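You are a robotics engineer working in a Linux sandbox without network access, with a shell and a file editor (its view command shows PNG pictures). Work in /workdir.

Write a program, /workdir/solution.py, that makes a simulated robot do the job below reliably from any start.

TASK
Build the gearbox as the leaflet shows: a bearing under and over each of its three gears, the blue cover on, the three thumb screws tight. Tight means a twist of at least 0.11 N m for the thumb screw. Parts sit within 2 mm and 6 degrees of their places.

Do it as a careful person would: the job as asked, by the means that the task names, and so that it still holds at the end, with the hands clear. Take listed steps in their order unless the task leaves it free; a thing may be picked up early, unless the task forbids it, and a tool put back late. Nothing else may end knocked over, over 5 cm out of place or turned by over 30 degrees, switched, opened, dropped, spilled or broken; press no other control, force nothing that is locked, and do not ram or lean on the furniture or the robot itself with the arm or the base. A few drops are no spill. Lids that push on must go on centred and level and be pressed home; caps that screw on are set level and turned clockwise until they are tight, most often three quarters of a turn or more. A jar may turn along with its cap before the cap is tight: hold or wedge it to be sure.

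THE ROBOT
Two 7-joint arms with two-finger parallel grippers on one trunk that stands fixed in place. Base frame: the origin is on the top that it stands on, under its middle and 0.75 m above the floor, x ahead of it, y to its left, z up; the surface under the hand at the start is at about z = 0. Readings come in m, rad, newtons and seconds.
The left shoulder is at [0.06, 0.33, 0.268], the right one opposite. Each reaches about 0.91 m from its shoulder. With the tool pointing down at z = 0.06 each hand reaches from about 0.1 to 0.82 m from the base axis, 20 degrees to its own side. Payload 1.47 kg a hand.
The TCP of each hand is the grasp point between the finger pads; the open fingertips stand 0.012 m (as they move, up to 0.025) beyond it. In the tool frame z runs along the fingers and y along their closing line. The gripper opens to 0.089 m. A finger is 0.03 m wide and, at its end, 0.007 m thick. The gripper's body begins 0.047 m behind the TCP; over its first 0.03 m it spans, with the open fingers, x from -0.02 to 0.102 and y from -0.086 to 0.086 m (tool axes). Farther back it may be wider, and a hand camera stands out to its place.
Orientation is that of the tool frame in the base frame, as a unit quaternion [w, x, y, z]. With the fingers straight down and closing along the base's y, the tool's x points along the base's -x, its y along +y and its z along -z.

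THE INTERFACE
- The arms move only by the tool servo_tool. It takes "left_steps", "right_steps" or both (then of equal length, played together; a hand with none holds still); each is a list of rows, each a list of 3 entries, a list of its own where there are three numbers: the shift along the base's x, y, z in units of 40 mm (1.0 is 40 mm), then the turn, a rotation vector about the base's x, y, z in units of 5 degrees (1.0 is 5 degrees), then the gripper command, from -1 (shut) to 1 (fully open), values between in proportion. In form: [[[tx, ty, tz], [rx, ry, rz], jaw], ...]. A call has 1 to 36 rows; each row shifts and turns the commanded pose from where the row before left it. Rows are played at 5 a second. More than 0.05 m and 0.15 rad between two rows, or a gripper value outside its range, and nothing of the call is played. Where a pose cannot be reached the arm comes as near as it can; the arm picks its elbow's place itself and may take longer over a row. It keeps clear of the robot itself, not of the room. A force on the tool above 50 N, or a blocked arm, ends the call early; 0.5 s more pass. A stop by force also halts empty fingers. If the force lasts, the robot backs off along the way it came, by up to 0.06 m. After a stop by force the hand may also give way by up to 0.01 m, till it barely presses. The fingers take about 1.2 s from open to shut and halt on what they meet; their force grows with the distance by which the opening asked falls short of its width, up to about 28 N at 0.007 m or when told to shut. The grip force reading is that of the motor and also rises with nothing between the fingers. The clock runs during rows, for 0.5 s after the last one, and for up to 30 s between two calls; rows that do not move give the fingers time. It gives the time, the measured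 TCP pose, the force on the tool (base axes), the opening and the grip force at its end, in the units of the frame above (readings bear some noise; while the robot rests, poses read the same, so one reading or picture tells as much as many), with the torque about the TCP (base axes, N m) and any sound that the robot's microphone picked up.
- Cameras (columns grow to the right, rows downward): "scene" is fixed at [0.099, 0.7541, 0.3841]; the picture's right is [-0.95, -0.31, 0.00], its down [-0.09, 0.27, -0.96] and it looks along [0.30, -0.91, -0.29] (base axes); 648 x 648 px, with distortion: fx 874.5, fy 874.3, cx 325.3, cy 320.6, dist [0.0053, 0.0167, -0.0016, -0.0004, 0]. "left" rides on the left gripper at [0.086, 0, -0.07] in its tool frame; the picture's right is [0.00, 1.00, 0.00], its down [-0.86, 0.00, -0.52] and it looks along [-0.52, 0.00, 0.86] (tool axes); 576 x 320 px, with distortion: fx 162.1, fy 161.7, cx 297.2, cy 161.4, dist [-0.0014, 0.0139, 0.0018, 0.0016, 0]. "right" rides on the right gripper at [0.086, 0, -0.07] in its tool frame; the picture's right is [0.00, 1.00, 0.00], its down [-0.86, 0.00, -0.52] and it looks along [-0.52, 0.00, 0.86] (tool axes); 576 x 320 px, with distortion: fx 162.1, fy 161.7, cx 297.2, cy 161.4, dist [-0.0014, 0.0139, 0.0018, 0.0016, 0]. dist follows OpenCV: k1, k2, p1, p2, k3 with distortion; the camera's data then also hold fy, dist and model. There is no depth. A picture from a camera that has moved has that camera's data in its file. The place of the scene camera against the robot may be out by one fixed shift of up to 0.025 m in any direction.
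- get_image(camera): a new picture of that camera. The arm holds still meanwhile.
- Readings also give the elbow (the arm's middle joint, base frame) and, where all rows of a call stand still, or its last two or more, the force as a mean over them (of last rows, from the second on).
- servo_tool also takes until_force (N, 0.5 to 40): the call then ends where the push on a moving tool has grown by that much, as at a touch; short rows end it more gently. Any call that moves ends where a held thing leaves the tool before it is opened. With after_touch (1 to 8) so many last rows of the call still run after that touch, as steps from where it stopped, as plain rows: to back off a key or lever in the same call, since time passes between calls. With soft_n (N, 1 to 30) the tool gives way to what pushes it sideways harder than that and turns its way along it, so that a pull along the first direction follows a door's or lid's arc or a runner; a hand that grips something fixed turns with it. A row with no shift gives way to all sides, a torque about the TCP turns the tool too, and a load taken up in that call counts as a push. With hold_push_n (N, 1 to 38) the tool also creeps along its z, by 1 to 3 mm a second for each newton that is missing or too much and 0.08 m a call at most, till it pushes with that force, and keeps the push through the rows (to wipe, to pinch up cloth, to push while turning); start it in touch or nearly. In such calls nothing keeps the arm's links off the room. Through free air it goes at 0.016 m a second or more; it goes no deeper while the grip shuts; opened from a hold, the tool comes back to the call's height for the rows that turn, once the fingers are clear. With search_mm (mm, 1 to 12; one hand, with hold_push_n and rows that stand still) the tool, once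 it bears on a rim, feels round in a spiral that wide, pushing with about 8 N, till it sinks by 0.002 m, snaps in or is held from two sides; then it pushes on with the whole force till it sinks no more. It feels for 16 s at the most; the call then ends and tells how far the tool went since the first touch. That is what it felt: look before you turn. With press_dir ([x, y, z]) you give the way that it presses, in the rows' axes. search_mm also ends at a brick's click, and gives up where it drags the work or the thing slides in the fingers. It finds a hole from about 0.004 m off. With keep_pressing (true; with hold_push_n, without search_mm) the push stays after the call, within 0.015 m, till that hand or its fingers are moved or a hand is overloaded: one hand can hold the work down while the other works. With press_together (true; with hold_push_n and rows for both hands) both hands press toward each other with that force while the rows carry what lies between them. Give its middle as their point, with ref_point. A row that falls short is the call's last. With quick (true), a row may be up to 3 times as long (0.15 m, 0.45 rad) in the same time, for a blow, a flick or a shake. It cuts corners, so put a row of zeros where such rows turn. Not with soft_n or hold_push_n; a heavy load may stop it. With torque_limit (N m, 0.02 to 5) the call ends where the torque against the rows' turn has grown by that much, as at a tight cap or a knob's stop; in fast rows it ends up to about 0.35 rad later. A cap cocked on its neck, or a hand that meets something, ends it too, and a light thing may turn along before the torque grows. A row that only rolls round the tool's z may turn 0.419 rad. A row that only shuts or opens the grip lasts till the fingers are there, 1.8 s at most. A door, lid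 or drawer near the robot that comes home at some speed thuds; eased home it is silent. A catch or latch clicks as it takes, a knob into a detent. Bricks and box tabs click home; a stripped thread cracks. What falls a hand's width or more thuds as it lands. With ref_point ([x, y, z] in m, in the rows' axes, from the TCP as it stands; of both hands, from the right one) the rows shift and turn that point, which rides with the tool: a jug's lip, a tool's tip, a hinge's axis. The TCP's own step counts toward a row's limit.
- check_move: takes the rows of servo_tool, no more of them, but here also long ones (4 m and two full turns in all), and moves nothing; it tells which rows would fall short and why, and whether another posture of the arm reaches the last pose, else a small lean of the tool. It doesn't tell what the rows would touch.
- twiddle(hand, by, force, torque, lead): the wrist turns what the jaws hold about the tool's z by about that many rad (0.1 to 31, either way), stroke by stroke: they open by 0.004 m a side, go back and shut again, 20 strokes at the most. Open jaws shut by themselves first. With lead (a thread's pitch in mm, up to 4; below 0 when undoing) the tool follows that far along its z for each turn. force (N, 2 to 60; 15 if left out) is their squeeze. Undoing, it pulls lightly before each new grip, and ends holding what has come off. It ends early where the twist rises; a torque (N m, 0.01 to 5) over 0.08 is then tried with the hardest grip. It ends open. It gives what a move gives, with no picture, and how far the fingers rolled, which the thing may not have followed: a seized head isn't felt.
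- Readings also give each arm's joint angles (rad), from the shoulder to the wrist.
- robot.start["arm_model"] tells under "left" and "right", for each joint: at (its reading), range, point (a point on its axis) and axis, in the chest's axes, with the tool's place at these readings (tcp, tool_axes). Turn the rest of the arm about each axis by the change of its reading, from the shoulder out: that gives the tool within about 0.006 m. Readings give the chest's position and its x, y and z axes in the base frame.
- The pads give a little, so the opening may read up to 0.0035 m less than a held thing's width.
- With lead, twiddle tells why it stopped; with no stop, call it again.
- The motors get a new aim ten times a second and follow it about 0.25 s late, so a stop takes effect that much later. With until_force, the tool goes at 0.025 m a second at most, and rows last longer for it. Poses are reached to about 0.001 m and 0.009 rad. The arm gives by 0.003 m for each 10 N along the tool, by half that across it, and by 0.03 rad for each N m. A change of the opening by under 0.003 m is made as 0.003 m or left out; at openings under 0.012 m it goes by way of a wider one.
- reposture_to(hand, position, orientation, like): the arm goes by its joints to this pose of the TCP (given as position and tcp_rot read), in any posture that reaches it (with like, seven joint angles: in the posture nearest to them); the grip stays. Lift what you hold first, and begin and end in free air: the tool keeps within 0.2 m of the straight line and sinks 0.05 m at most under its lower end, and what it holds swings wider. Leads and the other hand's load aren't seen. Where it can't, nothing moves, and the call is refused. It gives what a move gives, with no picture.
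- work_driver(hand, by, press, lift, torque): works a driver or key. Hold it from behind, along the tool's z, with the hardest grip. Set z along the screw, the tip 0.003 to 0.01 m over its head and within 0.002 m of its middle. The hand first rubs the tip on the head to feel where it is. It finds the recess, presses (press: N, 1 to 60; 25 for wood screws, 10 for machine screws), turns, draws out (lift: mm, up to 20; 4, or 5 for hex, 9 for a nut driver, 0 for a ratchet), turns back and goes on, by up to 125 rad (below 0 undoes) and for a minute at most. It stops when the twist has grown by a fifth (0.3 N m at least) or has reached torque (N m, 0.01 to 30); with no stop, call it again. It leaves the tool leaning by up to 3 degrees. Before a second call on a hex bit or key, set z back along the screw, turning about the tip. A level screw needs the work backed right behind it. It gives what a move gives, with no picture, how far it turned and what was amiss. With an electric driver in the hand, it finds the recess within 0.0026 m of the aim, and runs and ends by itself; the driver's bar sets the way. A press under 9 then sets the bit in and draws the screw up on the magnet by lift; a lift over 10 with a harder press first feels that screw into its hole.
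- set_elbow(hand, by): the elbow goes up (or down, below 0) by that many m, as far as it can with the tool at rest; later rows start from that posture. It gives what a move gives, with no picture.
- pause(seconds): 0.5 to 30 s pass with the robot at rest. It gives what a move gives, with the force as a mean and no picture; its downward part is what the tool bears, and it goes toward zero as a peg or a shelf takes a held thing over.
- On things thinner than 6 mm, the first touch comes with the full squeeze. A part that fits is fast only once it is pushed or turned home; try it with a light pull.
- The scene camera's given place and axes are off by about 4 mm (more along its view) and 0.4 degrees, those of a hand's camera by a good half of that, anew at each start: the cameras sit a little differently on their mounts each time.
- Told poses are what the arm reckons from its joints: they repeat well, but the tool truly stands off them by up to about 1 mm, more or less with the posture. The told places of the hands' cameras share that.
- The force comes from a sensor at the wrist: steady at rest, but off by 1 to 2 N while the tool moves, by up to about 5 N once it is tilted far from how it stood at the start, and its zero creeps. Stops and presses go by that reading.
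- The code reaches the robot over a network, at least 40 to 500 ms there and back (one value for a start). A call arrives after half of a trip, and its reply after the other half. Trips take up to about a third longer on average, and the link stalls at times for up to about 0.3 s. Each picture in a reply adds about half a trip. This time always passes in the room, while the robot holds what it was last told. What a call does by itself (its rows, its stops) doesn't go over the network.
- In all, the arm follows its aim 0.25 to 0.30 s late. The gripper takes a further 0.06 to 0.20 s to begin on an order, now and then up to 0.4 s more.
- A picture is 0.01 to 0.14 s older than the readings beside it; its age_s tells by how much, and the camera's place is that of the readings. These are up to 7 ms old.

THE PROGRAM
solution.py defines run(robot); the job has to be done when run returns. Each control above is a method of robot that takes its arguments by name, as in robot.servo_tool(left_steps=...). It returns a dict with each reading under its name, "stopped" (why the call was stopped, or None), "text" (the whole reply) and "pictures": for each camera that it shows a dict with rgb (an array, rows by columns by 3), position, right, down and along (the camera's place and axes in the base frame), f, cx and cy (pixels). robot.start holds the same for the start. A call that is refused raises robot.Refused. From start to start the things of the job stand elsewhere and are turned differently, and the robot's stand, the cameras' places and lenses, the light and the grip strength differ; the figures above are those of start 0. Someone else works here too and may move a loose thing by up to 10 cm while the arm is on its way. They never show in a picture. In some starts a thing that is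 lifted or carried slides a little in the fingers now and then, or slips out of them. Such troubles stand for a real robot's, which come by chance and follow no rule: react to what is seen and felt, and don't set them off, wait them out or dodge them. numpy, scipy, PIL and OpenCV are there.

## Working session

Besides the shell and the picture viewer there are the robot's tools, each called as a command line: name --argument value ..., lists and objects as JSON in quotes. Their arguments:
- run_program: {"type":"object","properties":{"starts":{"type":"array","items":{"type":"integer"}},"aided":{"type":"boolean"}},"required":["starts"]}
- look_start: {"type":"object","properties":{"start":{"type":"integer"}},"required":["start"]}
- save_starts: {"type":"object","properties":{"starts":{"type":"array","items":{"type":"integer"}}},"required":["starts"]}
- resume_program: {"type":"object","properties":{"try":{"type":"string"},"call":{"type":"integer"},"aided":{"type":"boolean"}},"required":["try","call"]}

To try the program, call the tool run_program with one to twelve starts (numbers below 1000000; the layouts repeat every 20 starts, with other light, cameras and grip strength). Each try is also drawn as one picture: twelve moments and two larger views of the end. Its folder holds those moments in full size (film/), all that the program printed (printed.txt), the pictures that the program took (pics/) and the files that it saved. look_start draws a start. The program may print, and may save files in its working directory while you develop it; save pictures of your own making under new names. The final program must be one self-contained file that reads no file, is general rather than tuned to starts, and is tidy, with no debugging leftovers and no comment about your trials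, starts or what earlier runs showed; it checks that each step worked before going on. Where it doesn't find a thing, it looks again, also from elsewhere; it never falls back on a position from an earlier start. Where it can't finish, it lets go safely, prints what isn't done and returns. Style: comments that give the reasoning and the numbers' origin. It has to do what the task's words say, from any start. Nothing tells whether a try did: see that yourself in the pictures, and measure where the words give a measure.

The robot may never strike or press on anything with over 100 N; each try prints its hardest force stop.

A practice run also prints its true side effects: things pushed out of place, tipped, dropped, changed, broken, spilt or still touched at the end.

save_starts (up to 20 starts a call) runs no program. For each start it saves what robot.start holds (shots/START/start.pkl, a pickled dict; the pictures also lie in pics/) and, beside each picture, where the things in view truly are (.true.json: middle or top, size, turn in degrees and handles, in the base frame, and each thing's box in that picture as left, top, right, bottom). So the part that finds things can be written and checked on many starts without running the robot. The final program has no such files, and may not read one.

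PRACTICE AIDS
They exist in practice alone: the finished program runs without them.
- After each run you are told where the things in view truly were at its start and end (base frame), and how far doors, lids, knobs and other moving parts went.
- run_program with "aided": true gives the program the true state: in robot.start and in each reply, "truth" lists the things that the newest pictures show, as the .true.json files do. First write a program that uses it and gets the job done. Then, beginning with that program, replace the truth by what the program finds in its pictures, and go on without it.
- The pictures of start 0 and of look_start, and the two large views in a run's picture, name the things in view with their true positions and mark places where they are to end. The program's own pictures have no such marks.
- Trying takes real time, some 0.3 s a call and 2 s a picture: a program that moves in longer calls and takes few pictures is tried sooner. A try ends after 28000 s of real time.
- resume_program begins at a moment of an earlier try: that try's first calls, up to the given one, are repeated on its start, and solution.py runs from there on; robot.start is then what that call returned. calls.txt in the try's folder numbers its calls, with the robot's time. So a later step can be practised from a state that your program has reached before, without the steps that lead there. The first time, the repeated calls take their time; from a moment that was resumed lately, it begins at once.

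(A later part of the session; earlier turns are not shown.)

```bash
cd /workdir; ls; wc -l src/*.py; cat src/10_geometry.py src/20_shapes.py
```

```text
build.sh
calls.py
dev.py
dv.py
ed.py
ev_rec.py
exp
exp_base.py
exp_base2.py
mos.py
pics
runs
shots
solution.py
src
start0
view
wrap.py
  122 src/10_geometry.py
  176 src/20_shapes.py
  230 src/30_vision.py
   81 src/40_room.py
  251 src/50_arm.py
  200 src/60_finding.py
   82 src/65_grips.py
  228 src/70_bench.py
  242 src/80_handling.py
  165 src/90_job.py
 1777 total
"""Builds the gearbox in the order of its leaflet.

The cutting mat on the parts board carries a 10 mm grid.  Every hand picture is registered to
that grid, so the camera, the hand and the parts are all known in one frame, the board's, free
of the errors of the camera mount and of the arm.  Parts are found by fitting their outlines
to several pictures.  They are put in by feel, and each is checked in place before the next.

Lengths are in mm and angles in degrees.  The board's frame has its origin under the board's
middle at table level, x toward the leaflet, y to the robot's left and z up.
"""
import copy
import functools
import itertools
import re

import cv2
import numpy as np
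from scipy import ndimage
from scipy.spatial.transform import Rotation

X, Y, Z = np.eye(3)
HAND_DOWN = np.diag([-1.0, 1.0, -1.0])  # fingers down, closing along y, camera toward -x


class Setback(Exception):
    """An attempt did not work out; the step may be tried again."""


class Stuck(Exception):
    """The job cannot be carried on."""


# ------------------------------------------------------------------------------- geometry

def unit(v):
    return v / np.maximum(np.linalg.norm(v, axis=-1, keepdims=True), 1e-9)


def turn(axis, degrees):
    return Rotation.from_rotvec(np.multiply.outer(np.radians(degrees), axis)).as_matrix()


def rotation_vector(R):
    return Rotation.from_matrix(R).as_rotvec()


def angle_between(a, b):
    return np.degrees(np.arccos(np.clip(unit(a) @ unit(b), -1, 1)))


def swing(a, b):
    """The shortest rotation that takes direction a to direction b."""
    normal = np.cross(a, b)
    if np.linalg.norm(normal) < 1e-6:
        normal = np.cross(a, X if abs(a[0]) < 0.9 else Y)
    return turn(unit(normal), angle_between(a, b))


def wrap(degrees):
    return (degrees + 180) % 360 - 180


def bearing_of(v):
    return np.degrees(np.arctan2(v[1], v[0]))


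def on_circle(degrees):
    a = np.radians(degrees)
    return np.stack([np.cos(a), np.sin(a), 0 * a], -1)


class Pose:
    """A frame's origin p and axes R (as columns).  Calling it maps points out of the frame."""

    def __init__(self, p=(0, 0, 0), R=None):
        self.p = np.array(p, float)
        self.R = np.eye(3) if R is None else np.array(R, float)

    def __call__(self, points):
        return np.asarray(points) @ self.R.T + self.p

    def __matmul__(self, other):
        return Pose(self(other.p), self.R @ other.R)

    def inverse(self):
        return Pose(-self.p @ self.R, self.R.T)

    def moved(self, by):
        return Pose(self.p + by, self.R)

    def nudged(self, step):
        """Shifted by step[:3] and turned about its origin by step[3:] (radians)."""
        return Pose(self.p + step[:3], Rotation.from_rotvec(step[3:]).as_matrix() @ self.R)

    def step_from(self, other):
        return np.r_[self.p - other.p, rotation_vector(self.R @ other.R.T)]

    @property
    def axis(self):
        return self.R[:, 2]


def stiffness(shift, tilt, axes=np.eye(3)):
    """Information matrix of a pose known to so many mm and degrees along and about `axes`."""
    sigma = np.r_[np.broadcast_to(shift, 3), np.radians(np.broadcast_to(tilt, 3))]
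    frame = np.kron(np.eye(2), axes)
    return frame @ np.diag(sigma ** -2.0) @ frame.T


def robust_step(J, miss, weight, prior, off_prior, scale):
    """Least squares step for J @ step = miss in which misses beyond `scale` count for little."""
    step = np.zeros(6)
    for softness in (3, 2, 1.4, 1, 1):
        w = weight / (1 + ((miss - J @ step) / (scale * softness)) ** 2) ** 2
        step = np.linalg.solve((J.T * w) @ J + prior, (J.T * w) @ miss - prior @ off_prior)
    return step


def peak_offset(left, middle, right):
    """Where a parabola through three samples peaks, in samples from the middle one."""
    return np.clip(0.5 * (left - right) / np.minimum(left - 2 * middle + right, -1e-9), -1, 1)


# --------------------------------------------------------------- the kit and the gripper
# All sizes are those of the kit itself, measured against the mat's grid.

MAT = 16.0                               # height of the board's top
BOARD_HALF = np.array([140.0, 260.0])
DIFF_SEAT, IDLER_SEAT, TOP_SEAT = (0, 28), (0, -11), (0, -35)
BOSSES = [(0, 66), (-33, -30), (33, -30)]
FLOOR, POCKET_RIM, WALL_RIM = 19.0, 23.0, 29.0
SMALL_POSTS = [(-25, -125), (-85, -125), (-25, -175), (-85, -175)]
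LARGE_POSTS = [(-85, 130), (-85, 190)]
POST_TOP = 24.0                          # where a bearing rests on its post


class Turned:
    """A part that is round about its z axis, with its origin at the middle of its lower end.

    steps are its cylinders (radius, from, to); rings are further circles on its end faces
    (radius, height, +1 if facing up).  A polished part's underside mirrors the ground, so
    that no edge shows there.
    """

    def __init__(self, name, steps, rings=(), polished=False):
        self.name, self.steps, self.polished = name, np.array(steps, float), polished
        self.reversible = len(steps) == 1
        self.length, self.radius = self.steps[:, 2].max(), self.steps[:, 0].max()
        self.middle = Z * self.length / 2
        circles = [(r, h, 0) for r, *ends in steps for h in ends] + list(rings)
        rows = []
        for r, h, facing in circles:
            count = 2 * max(4, int(np.pi * r / 2.2))
            rows += [(r, a, h, facing) for a in (np.arange(count) + 0.5) * 2 * np.pi / count]
        self.circle_count = len(rows)
        for r, low, high in steps:
            heights = np.linspace(low + 1, high - 1, max(2, int((high - low) / 2.2)))
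            rows += [(r, side, h, 0) for side in (-1, 1) for h in heights]
        self.marks = np.array(rows).T
        self.blocks = [np.concatenate([on_circle(np.arange(0, 360, 22.5)) * r + Z * h for h in ends])
                       for r, *ends in steps]
        self.skin = np.concatenate([on_circle(np.arange(0, 360, 90 / np.ceil(r / 2))) * r + Z * h
                                    for r, low, high in steps
                                    for h in np.linspace(low, high, int((high - low) / 4) + 2)])

    def contains(self, points, margin):
        r, h = np.hypot(points[:, 0], points[:, 1])[:, None], points[:, 2:]
        radius, low, high = self.steps.T
        return bool(np.any((r < radius + margin) & (h > low - margin) & (h < high + margin)))

    def outline(self, p, R, eye):
        """Edge points, their tangents and whether `eye` sees them, for a stack of poses."""
        r, a, h, facing = self.marks
        axis = R[:, :, 2]
        eye_h = np.sum((eye - p) * axis, 1)[:, None]
        across = eye - p - eye_h * axis
        eye_r = np.linalg.norm(across, axis=1)[:, None] + 1e-6
        frame = np.stack([unit(across), np.cross(axis, unit(across)), axis], 1)
        flank = np.arange(len(r)) >= self.circle_count
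        a = np.where(flank, a * np.arccos(np.minimum(r / eye_r, 1)), a)
        x, y = r * np.cos(a), r * np.sin(a)
        seen = (facing * (eye_h - h) >= 0) & (~flank | (eye_r > r))
        if self.polished:
            seen &= flank | (x * frame[:, 0, 2:] + y * frame[:, 1, 2:] > -0.2 * r)
        dx, dy, dh = eye_r - x, -y, eye_h - h + 1e-6
        square = dx * dx + dy * dy + 1e-9
        nearest = -(x * dx + y * dy) / square
        for radius, low, high in self.steps + (-0.15, 0.15, -0.15):
            # The line of sight is inside this cylinder from `enter` to `leave`.
            half = np.sqrt(np.maximum(nearest ** 2 - (x * x + y * y - radius ** 2) / square, 0))
            ends = (low - h) / dh, (high - h) / dh
            enter = np.maximum(np.maximum(nearest - half, np.minimum(*ends)), 0)
            leave = np.minimum(nearest + half, np.maximum(*ends))
            seen &= leave <= enter
        tangent = np.where(flank[:, None], Z, np.stack([-np.sin(a), np.cos(a), 0 * a], -1))
        return np.stack([x, y, h + 0 * x], -1) @ frame + p[:, None], tangent @ frame, seen


class Casing:
    """A part that is not round: loops of edges that face up, and the convex blocks it is made of."""

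    reversible = False

    def __init__(self, name, loops, blocks, middle):
        self.name, self.blocks, self.middle = name, blocks, np.array(middle, float)
        self.skin = np.concatenate([(block * t + np.roll(block, 1, 0) * (1 - t))
                                    for block in blocks for t in (0.25, 0.5, 0.75, 1)])
        points, tangents = [], []
        for loop in loops:
            for a, b in zip(loop, np.roll(loop, -1, 0)):
                count = max(1, round(np.linalg.norm(b - a) / 2.5))
                points += [a + (b - a) * (i + 0.5) / count for i in range(count)]
                tangents += [unit(b - a)] * count
        self.points, self.tangents = np.array(points), np.array(tangents)

    def contains(self, points, margin):
        return bool(np.any(np.all((points > self.skin.min(0) - margin) & (points < self.skin.max(0) + margin), 1)))

    def outline(self, p, R, eye):
        points = self.points @ R.transpose(0, 2, 1) + p[:, None]
        seen = np.sum((eye - points) * R[:, None, :, 2], -1) > 0
        return points, self.tangents @ R.transpose(0, 2, 1), seen


def ring(x, y, radius, z):
    """A polygon whose sides touch the circle, so that their middles lie on it."""
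    count = max(10, int(radius * 2.5))
    return on_circle(np.arange(count) * 360 / count) * radius / np.cos(np.pi / count) + (x, y, z)


def wall(inset, z):
    """The housing's outline: two halves of sixteen-sided figures round the outer gears."""
    half = on_circle(np.linspace(0, 180, 9))
    return np.r_[half * (31 - inset) + (*DIFF_SEAT, z), -half * (25 - inset) + (*TOP_SEAT, z)]


def box(x0, x1, y0, y1, z0, z1, spacing=np.inf):
    """Points on a box's faces; without a spacing, its corners."""
    ticks = [np.linspace(a, b, 2 + int(abs(b - a) / spacing)) for a, b in ((x0, x1), (y0, y1), (z0, z1))]
    points = np.array(list(itertools.product(*ticks)))
    return points[np.any((points == (x0, y0, z0)) | (points == (x1, y1, z1)), 1)]


SMALL_BEARING = Turned("small bearing", [(9.5, 0, 7)],
                       [(r, h, f) for r in (5, 6.6, 8) for h, f in ((0, -1), (7, 1))])
LARGE_BEARING = Turned("large bearing", [(12, 0, 7)],
                       [(r, h, f) for r in (7.5, 9.1, 10.4) for h, f in ((0, -1), (7, 1))])
IDLER_SHAFT = Turned("idler shaft", [(4.7, 0, 23.7)], polished=True)
IDLER_GEAR = Turned("idler gear", [(14.4, 0, 10)],
                    [(r, h, f) for r in (4.9, 12.6) for h, f in ((0, -1), (10, 1))])
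DIFF_GEAR = Turned("differential gear", [(7.2, 0, 7), (25.5, 7, 17), (7.2, 17, 32.7)])
TOP_SHAFT = Turned("top shaft", [(4.7, 0, 7), (10.5, 7, 17), (4.7, 17, 29), (3.2, 29, 43.6)],
                   [(8.5, 7, -1), (8.5, 17, 1)])
SCREW = Turned("thumb screw", [(2, 0, 26), (8, 26, 36)], polished=True)

LOWER_HALF = Casing(
    "lower half",
    [wall(0, WALL_RIM), wall(2.5, WALL_RIM)]
    + [ring(*b, r, z) for b in BOSSES for r, z in ((6.25, WALL_RIM), (2.5, WALL_RIM - 0.8))],
    [np.r_[wall(0, MAT), wall(0, POCKET_RIM)]]
    + [np.concatenate([wall(inset, z)[[i - 1, i]] for inset in (0, 2.5) for z in (MAT, WALL_RIM)])
       for i in range(18)]
    + [np.r_[ring(*b, 6.25, MAT), ring(*b, 6.25, WALL_RIM)] for b in BOSSES],
    (0, 6, WALL_RIM))

PLANK = box(-BOARD_HALF[0], BOARD_HALF[0], -BOARD_HALF[1], BOARD_HALF[1], 0, MAT)
BOARD = Casing("board", [PLANK[[0, 2, 6, 4]], PLANK[[1, 3, 7, 5]]], [PLANK], (0, 0, MAT))

COVER_TOP = 17.5
HANDLE = (-7, 7, -7.5, 10, COVER_TOP, 32)
COVER = Casing(
    "cover",
    [wall(0, COVER_TOP), ring(*DIFF_SEAT, 7.8, COVER_TOP), ring(*TOP_SEAT, 5.2, COVER_TOP),
     box(*HANDLE)[[1, 3, 7, 5]]] + [ring(*b, 6.4, COVER_TOP) for b in BOSSES],
    [np.r_[wall(0, 0), wall(0, COVER_TOP)], box(*HANDLE)]
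    + [np.r_[ring(*b, 6.4, 0), ring(*b, 6.4, COVER_TOP)] for b in BOSSES],
    (0, 6, COVER_TOP))


def fingertip(opening):
    """How far the fingertips stand beyond the TCP: they swing on 55 mm links."""
    return np.sqrt(55 ** 2 - (opening / 2 - 9) ** 2) - 30.04


def finger_boxes(opening):
    """Each finger's pad and the rib on its back, in the tool frame."""
    tip, half = fingertip(opening), opening / 2
    return [(-width, width, side * half, side * (half + thick), tip - 38, tip - short)
            for side in (-1, 1) for width, thick, short in ((15, 7, 0), (6, 13, 8))]


def hand_boxes(opening):
    """The fingers' links, the gripper's body, the camera and the wrist, in the tool frame."""
    tip, half = fingertip(opening), opening / 2
    links = [(-15, 15, side * inner, side * (half + reach), -60, tip - short)
             for side in (-1, 1) for inner, reach, short in ((half, 20, 32), (10, 41, 56))]
    return links + [(-22, 22, -45, 45, -77, -47), (-38, 38, -52, 52, -160, -70),
                    (38, 104, -22, 22, -110, -57), (-60, 60, -60, 60, -300, -160)]
```

```bash
cd /workdir; cat src/30_vision.py src/40_room.py
```

```text
# --------------------------------------------------------------------------------- vision

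def greenish(rgb):
    """Where a picture shows the mat.  Ratios of the colours do not change with the light."""
    r, g, b = np.log(cv2.GaussianBlur(rgb.astype(np.float32), (0, 0), 0.8) + 4).transpose(2, 0, 1)
    return (g - r > 0.12) & (g - b > 0.04) & (g - b < 1.1 * (g - r))


def as_complex(pairs):
    return np.ascontiguousarray(pairs, np.float32).view(np.complex64)[..., 0]


def as_pairs(numbers):
    return numbers[..., None].view(np.float32)


def sample(image, uv):
    """The image's values at any array of pixel places; 0 outside it."""
    count = uv.size // 2
    rows = np.zeros((count // 1024 + 1, 1024, 2), np.float32)  # remap takes 32767 a side at most
    rows.reshape(-1, 2)[:count] = uv.reshape(-1, 2)
    values = cv2.remap(image, rows, None, cv2.INTER_LINEAR)
    return values.reshape(-1, *image.shape[2:])[:count].reshape(uv.shape[:-1] + image.shape[2:])


def told_camera(picture):
    """The camera's pose in the base frame, as the robot tells it."""
    axes = np.array([picture["right"], picture["down"], picture["along"]]).T
    return Pose(np.multiply(picture["position"], 1000), Rotation.from_matrix(axes).as_matrix())


class View:
    """A picture, the pose of its camera, and the maps that are worked out from it."""

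    def __init__(self, picture, pose):
        self.rgb, self.pose = picture["rgb"], pose
        self.focal = np.array([picture["f"], picture.get("fy", picture["f"])])
        self.centre = np.array([picture["cx"], picture["cy"]])
        self.lens = np.array(picture.get("dist", np.zeros(5)), float)
        self.free = np.zeros(self.rgb.shape[:2], np.float32)  # 1 where nothing is in the way
        self.free[3:-3, 3:-3] = 1
        self.relief = None                                    # things that may hide others
        self.registered = False
        # In the logarithm an edge is as strong in shade as in light; 25 keeps grain in the
        # darkest parts from counting as edges.
        tone = cv2.GaussianBlur(np.log(self.rgb.astype(np.float32) + 25), (0, 0), 0.6)
        # Changes of hue count for more than changes of brightness, which glints and shadows make too.
        stressed = tone + 2 * (tone - tone.mean(2, keepdims=True))
        self.slopes = [cv2.Scharr(stressed, -1, dx, 1 - dx, scale=1 / 32) for dx in (1, 0)]
        gx, gy = self.slopes
        xx, yy, xy = (cv2.GaussianBlur(np.mean(m, 2), (0, 0), 0.7) for m in (gx * gx, gy * gy, gx * gy))
        self.faint = max(0.03, 2.5 * float(np.sqrt(np.median(xx + yy))))
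        # Edge directions as doubled angles: length 1 on a clear edge and 0 on an even surface.
        edges = np.dstack([xx - yy, 2 * xy]) / (xx + yy + self.faint ** 2)[..., None]
        self.edges = as_complex(cv2.GaussianBlur(edges, (0, 0), 0.8))

    def project(self, points):
        q = (np.asarray(points) - self.pose.p) @ self.pose.R
        depth = np.maximum(q[..., 2], 1e-3)
        x, y = np.clip(q[..., 0] / depth, -4, 4), np.clip(q[..., 1] / depth, -4, 4)
        k1, k2, p1, p2, k3 = self.lens
        r2 = x * x + y * y
        gain = 1 + r2 * (k1 + r2 * (k2 + r2 * k3))
        bent = np.stack([x * gain + 2 * p1 * x * y + p2 * (r2 + 2 * x * x),
                         y * gain + 2 * p2 * x * y + p1 * (r2 + 2 * y * y)], -1)
        return np.where((r2 < 6)[..., None], bent * self.focal + self.centre, -100)

    def sees(self, points):
        return sample(self.free, self.project(points)) > 0.99

    def hide(self, points, margin=2):
        """Marks what lies behind a convex thing as not seen."""
        uv = self.project(points)
        uv = uv[uv[:, 0] != -100]
        if len(uv) > 2:
            hull = cv2.convexHull(np.round(uv).astype(np.int32))
            cv2.fillConvexPoly(self.free, hull, 0)
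            cv2.polylines(self.free, [hull], True, 0, 2 * margin + 1)

    def blank_edges(self, thing):
        """Marks a known thing's edges as not seen, so that they cannot pass for another's."""
        _, uv, along = self.showing(thing.shape, thing.pose)
        cv2.polylines(self.free, np.round(np.stack([uv - 1.3 * along, uv + 1.3 * along], 1)).astype(np.int32), False, 0, 2)

    def ridges(self):
        """For x and for y: how much brighter the mat is than beside it, at 0.5 mm steps along
        that axis in each 10 mm strip, and where the mat shows at all."""
        xs, ys = (np.arange(-h, h + 0.1, 0.5) for h in BOARD_HALF)
        uv = self.project(np.stack(np.broadcast_arrays(xs[:, None], ys, MAT), -1)).astype(np.float32)
        mat = cv2.erode(greenish(self.rgb) * self.free, np.ones((3, 3)))
        grey = np.log(self.rgb.astype(np.float32).mean(2) + 4)
        grey, mat = cv2.remap(grey, uv, None, cv2.INTER_CUBIC), cv2.remap(mat, uv, None, cv2.INTER_LINEAR)
        for image, clear in ((grey, mat > 0.9), (grey.T, mat.T > 0.9)):
            strips = (len(image), -1, 20)
            profile = image[:, :-1].reshape(strips)[:, :, 3:18].mean(2)
            yield (ndimage.gaussian_filter1d(profile, 1.3, 0) - ndimage.gaussian_filter1d(profile, 3, 0),
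                   ndimage.minimum_filter1d(clear[:, :-1].reshape(strips).all(2), 17, 0))

    def grid_offset(self):
        """By how much the grid appears shifted, up to 25 mm: every fifth line is a bolder one."""
        offset = np.zeros(3)
        for axis, (ridge, clear) in enumerate(self.ridges()):
            phase = (np.arange(len(ridge)) - int(2 * BOARD_HALF[axis])) % 100
            folded = np.bincount(phase, np.sum(ridge * clear, 1)) / (np.bincount(phase, clear.sum(1)) + 5)
            offset[axis] = wrap(3.6 * np.argmax(folded + np.tile(folded.reshape(5, 20).mean(0), 5))) / 7.2
        return offset

    def grid_lines(self, reach):
        """Each visible 10 mm piece of a grid line: its axis, its true place, where it appears."""
        found, n = [], round(reach * 2)
        for axis, (ridge, clear) in enumerate(self.ridges()):
            lines = np.arange(20, len(ridge) - 19, 20)
            window = ridge[lines[:, None] + np.arange(-n, n + 1)]
            best = window.argmax(1)
            i, j = np.nonzero(clear[lines] & (best > 0) & (best < 2 * n) & (window.max(1) > 0.003))
            k = best[i, j]
            place = lines[i] / 2 - BOARD_HALF[axis]
            appears = np.full((len(i), 3), MAT)
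            appears[:, axis] = place + (k - n + peak_offset(*(window[i, k + d, j] for d in (-1, 0, 1)))) / 2
            appears[:, 1 - axis] = j * 10 + 5 - BOARD_HALF[1 - axis]
            found.append((np.full(len(i), axis), place, appears))
        return [np.concatenate(column) for column in zip(*found)]

    def register(self, rough):
        """Corrects the camera's pose so that the grid lines fall in place.  It is known to 1.5 mm
        beforehand, or, if `rough`, not even to within one square of the grid."""
        if rough:
            self.pose = self.pose.moved(-self.grid_offset())
        expected = self.pose
        prior = stiffness(5, 0.8) if rough else stiffness(1.5, 0.25)
        for reach in (4.5, 3.5, 2) if rough else (3.5, 2):
            axis, place, appears = self.grid_lines(reach)
            if min(np.sum(axis == 0), np.sum(axis == 1)) < 30:
                self.pose = expected
                return False
            across, ray, row = np.eye(3)[axis], appears - self.pose.p, np.arange(len(axis))
            pixel = 1 / np.linalg.norm(self.project(appears + across) - self.project(appears), axis=1)
            sigma = np.hypot(0.2 * pixel, 0.15)
            slide = across - Z * (ray[row, axis] / ray[:, 2])[:, None]
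            J = np.hstack([slide, np.cross(ray, slide)]) / sigma[:, None]
            miss = (place - appears[row, axis]) / sigma
            step = robust_step(J, miss, 0.2, prior, self.pose.step_from(expected), max(2, 1.2 * reach))
            self.pose = self.pose.nudged(step)
        self.registered = bool(np.median(abs(miss - J @ step)) < 1.2)
        if not self.registered:
            self.pose = expected
        return self.registered

    def outline(self, shape, p, R):
        """A shape's edge points, their pixels, 1 mm along the edge in pixels, and which show."""
        points, tangents, seen = shape.outline(p, R, self.pose.p)
        uv = self.project(points)
        return points, uv, (self.project(points + 0.2 * tangents) - uv) * 5, seen

    def showing(self, shape, pose):
        """The same for one pose, and only for the points that lie in the picture and are not hidden."""
        points, uv, along, seen = self.outline(shape, pose.p[None], pose.R[None])
        seen &= np.all((uv > 0) & (uv < self.free.shape[::-1]), -1) & (abs(along).max(-1) < 20)
        if self.relief:
            seen &= ~self.relief.hides(points[0], self.pose.p)
        return points[seen], uv[seen], along[seen]

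    def probe(self, shape, pose, offsets):
        """For each visible edge point, at each offset across the edge (in pixels): how steeply
        the picture changes, and how clearly that is an edge of the right direction (-1 to 1)."""
        points, uv, along = self.showing(shape, pose)
        free = sample(self.free, uv) > 0.99
        points, uv, along = points[free], uv[free], along[free]
        normals = unit(along[:, ::-1] * (-1, 1))
        probes = uv[:, None] + normals[:, None] * np.reshape(offsets, (-1, 1))
        # Three samples a third of a gear tooth apart smooth the teeth away.
        gx, gy = (sum(sample(g, probes + k * along[:, None]) for k in (-1.05, 0, 1.05)) / 3 for g in self.slopes)
        nx, ny = normals.T[..., None, None]
        across, lengthwise = np.mean((gx * nx + gy * ny) ** 2, 2), np.mean((gx * ny - gy * nx) ** 2, 2)
        return points, normals, np.sqrt(across), (across - lengthwise) / (across + lengthwise + self.faint ** 2)


def agreement(shape, pose, views):
    """How well the pictures' edges follow the outline: 0 by chance, toward 1 on the part."""
    clear = np.concatenate([[]] + [view.probe(shape, pose, [0])[3][:, 0] for view in views])
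    return float(clear.sum() / max(len(clear), 30))


def likeness(shape, pose, views):
    """The agreement, but no more than twice that of the stretches that run across the main
    direction: a few long straight edges would otherwise pass for a part seen from its side."""
    crossing = [[]]
    for view in views:
        _, normals, _, clear = view.probe(shape, pose, [0])
        direction = as_complex(normals) ** 2
        main = direction @ np.maximum(clear[:, 0], 0)
        crossing.append(clear[(direction * np.conj(main)).real < 0, 0])
    crossing = np.concatenate(crossing)
    return min(agreement(shape, pose, views), 2 * float(crossing.sum()) / max(len(crossing), 15))


def fit(shape, pose, views, shift, tilt, axes=np.eye(3)):
    """The pose near the given one that lays the outline best on the pictures' edges.

    shift (mm) and tilt (degrees) say how far off the pose may be, along and about `axes`.
    Polished parts are full of glints that would trap a nearest-edge fit, so steps are drawn at
    random, and their spread is narrowed round the best ones.
    """
    pivot, random = Pose(shape.middle), np.random.default_rng(0)
    now = first = pose @ pivot
    sigma = np.r_[np.broadcast_to(shift, 3), np.radians(np.broadcast_to(tilt, 3))]
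    basis = np.kron(np.eye(2), axes) * sigma
    offsets = np.arange(-7, 7.1, 0.25)
    done = np.zeros(6)
    for spread in (1.0, 0.25):
        J, merit = [np.zeros((0, 6))], [np.zeros((0, len(offsets)))]
        for view in views:
            points, normals, slope, clear = view.probe(shape, now @ pivot.inverse(), offsets)
            crest = slope / (ndimage.maximum_filter1d(slope, 9, 1) + 1e-6)
            merit.append(np.maximum(clear, 0) * slope ** 0.3 * crest ** 3)
            moves = view.project(points + 0.1 * np.eye(3)[:, None]) - view.project(points)
            pull = 10 * np.sum(moves * normals, 2).T
            J.append(np.hstack([pull, np.cross(points - now.p, pull)]))
        J, merit = np.vstack(J) @ basis, np.vstack(merit).astype(np.float32)
        mean, scatter = np.zeros(6), spread * np.eye(6)
        for _ in range(7 if len(J) else 0):
            steps = mean + random.standard_normal((500, 6)) @ scatter.T
            places = np.dstack(np.broadcast_arrays(4 * (steps @ J.T - offsets[0]), np.arange(len(J))))
            score = sample(merit, places).sum(1) - 0.4 * np.sum((done + steps) ** 2, 1)
            best = steps[np.argsort(-score)[:25]]
            mean, scatter = best.mean(0), np.linalg.cholesky(1.3 * np.cov(best.T) + 1e-8 * np.eye(6))
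        done += mean
        now = first.nudged(basis @ done)
    return now @ pivot.inverse()

# ------------------------------------------------------------------------------- the room

class Thing:
    """A part and where it was last seen."""

    def __init__(self, shape, pose, score=1.0):
        self.shape, self.pose, self.score = shape, pose, score
        self.failed = []  # hand poses in which taking it did not work

    @property
    def middle(self):
        return self.pose(self.shape.middle)


def ground(points):
    """The height of the board or the table under points."""
    return MAT * np.all(abs(np.asarray(points)[..., :2]) <= BOARD_HALF, -1)


def fixtures(places, steps, bore=0):
    shape = Turned("fixture", steps, [(bore, h, 1) for h in steps[0][1:] if bore])
    return [Thing(shape, Pose((*place, MAT))) for place in places]


# What is fixed to the board: the posts with their pins, the pegs round the housing and the rims
# of its pockets, three sleeves and three rings.
FIXTURES = (fixtures(SMALL_POSTS, [(7.5, 0, 8), (4.7, 8, 11)]) + fixtures(LARGE_POSTS, [(10, 0, 8), (7.2, 8, 11)])
            + fixtures([(s * x, y) for s in (-1, 1) for x, y in ((35.6, 28), (25.3, 53), (21, -56))], [(4, 0, 8)])
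            + fixtures([TOP_SEAT, IDLER_SEAT], [(10.8, 3, 7)], 9.7) + fixtures([DIFF_SEAT], [(13.3, 3, 7)], 12.2)
            + fixtures([(-95, y) for y in (-55, 0, 55)], [(6.5, 0, 14)], 2.3) + fixtures([(0, 135)], [(11.5, 0, 5)], 7.6)
            + fixtures([(85, 135)], [(9, 0, 5)], 5.2) + fixtures([(-15, 205)], [(9, 0, 7)], 5.2))


def blocks_of(things):
    return [thing.pose(block) for thing in things for block in thing.shape.blocks]


class Relief:
    """The height of whatever stands at each place, in 1 mm cells, to keep the hands off it."""

    CORNER, SIZE = np.array([-520, -800]), (1100, 1600)

    def __init__(self, things):
        x, y = np.arange(self.SIZE[0])[:, None] + self.CORNER[0], np.arange(self.SIZE[1]) + self.CORNER[1]
        # The leaflet leans back from a foot 20 mm behind the board; there is a bin to the left
        # and a wall to the right.
        self.heights = np.float32(np.clip((x - 160) / 0.728, 0, 270)) * (abs(y) < 270)
        self.heights[(y > 420) & (x > -165)] = 115
        self.heights[:, y < -635] = 900
        for block in [PLANK] + blocks_of(FIXTURES + things):
            self.add(block)
        self.widened = {}

    def add(self, block):
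        cells = np.clip(np.round(block[:, :2] - self.CORNER), 0, np.subtract(self.SIZE, 1)).astype(np.int32)
        low, high = cells.min(0), cells.max(0) + 1
        patch = np.zeros(high - low, np.float32)
        cv2.fillConvexPoly(patch, cv2.convexHull((cells - low)[:, ::-1].copy()), float(block[:, 2].max()))
        window = self.heights[low[0]:high[0], low[1]:high[1]]
        np.maximum(window, patch, out=window)

    def headroom(self, points, margin):
        """How far the points are above everything that lies within `margin` mm to their side."""
        if margin not in self.widened:
            disc = cv2.getStructuringElement(cv2.MORPH_ELLIPSE, (2 * margin + 1,) * 2)
            self.widened[margin] = cv2.dilate(self.heights, disc)
        cells = np.round(points[..., 1::-1] - self.CORNER[::-1])
        return (points[..., 2] - sample(self.widened[margin], cells)).min(-1)

    def hides(self, points, eye):
        """Which of the points have something between them and the eye."""
        rays = points[:, None] + unit(eye - points)[:, None] * np.reshape((2, 4, 7, 11, 16, 22, 29, 37), (-1, 1))
        return self.headroom(rays, 0) < -0.5


@functools.lru_cache(None)
def hand_points(opening):
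    """Points all over the fingers, and all over the rest of the hand, in the tool frame."""
    return (np.concatenate([box(*b, spacing=4) for b in finger_boxes(opening)]),
            np.concatenate([box(*b, spacing=14) for b in hand_boxes(opening)]))
```

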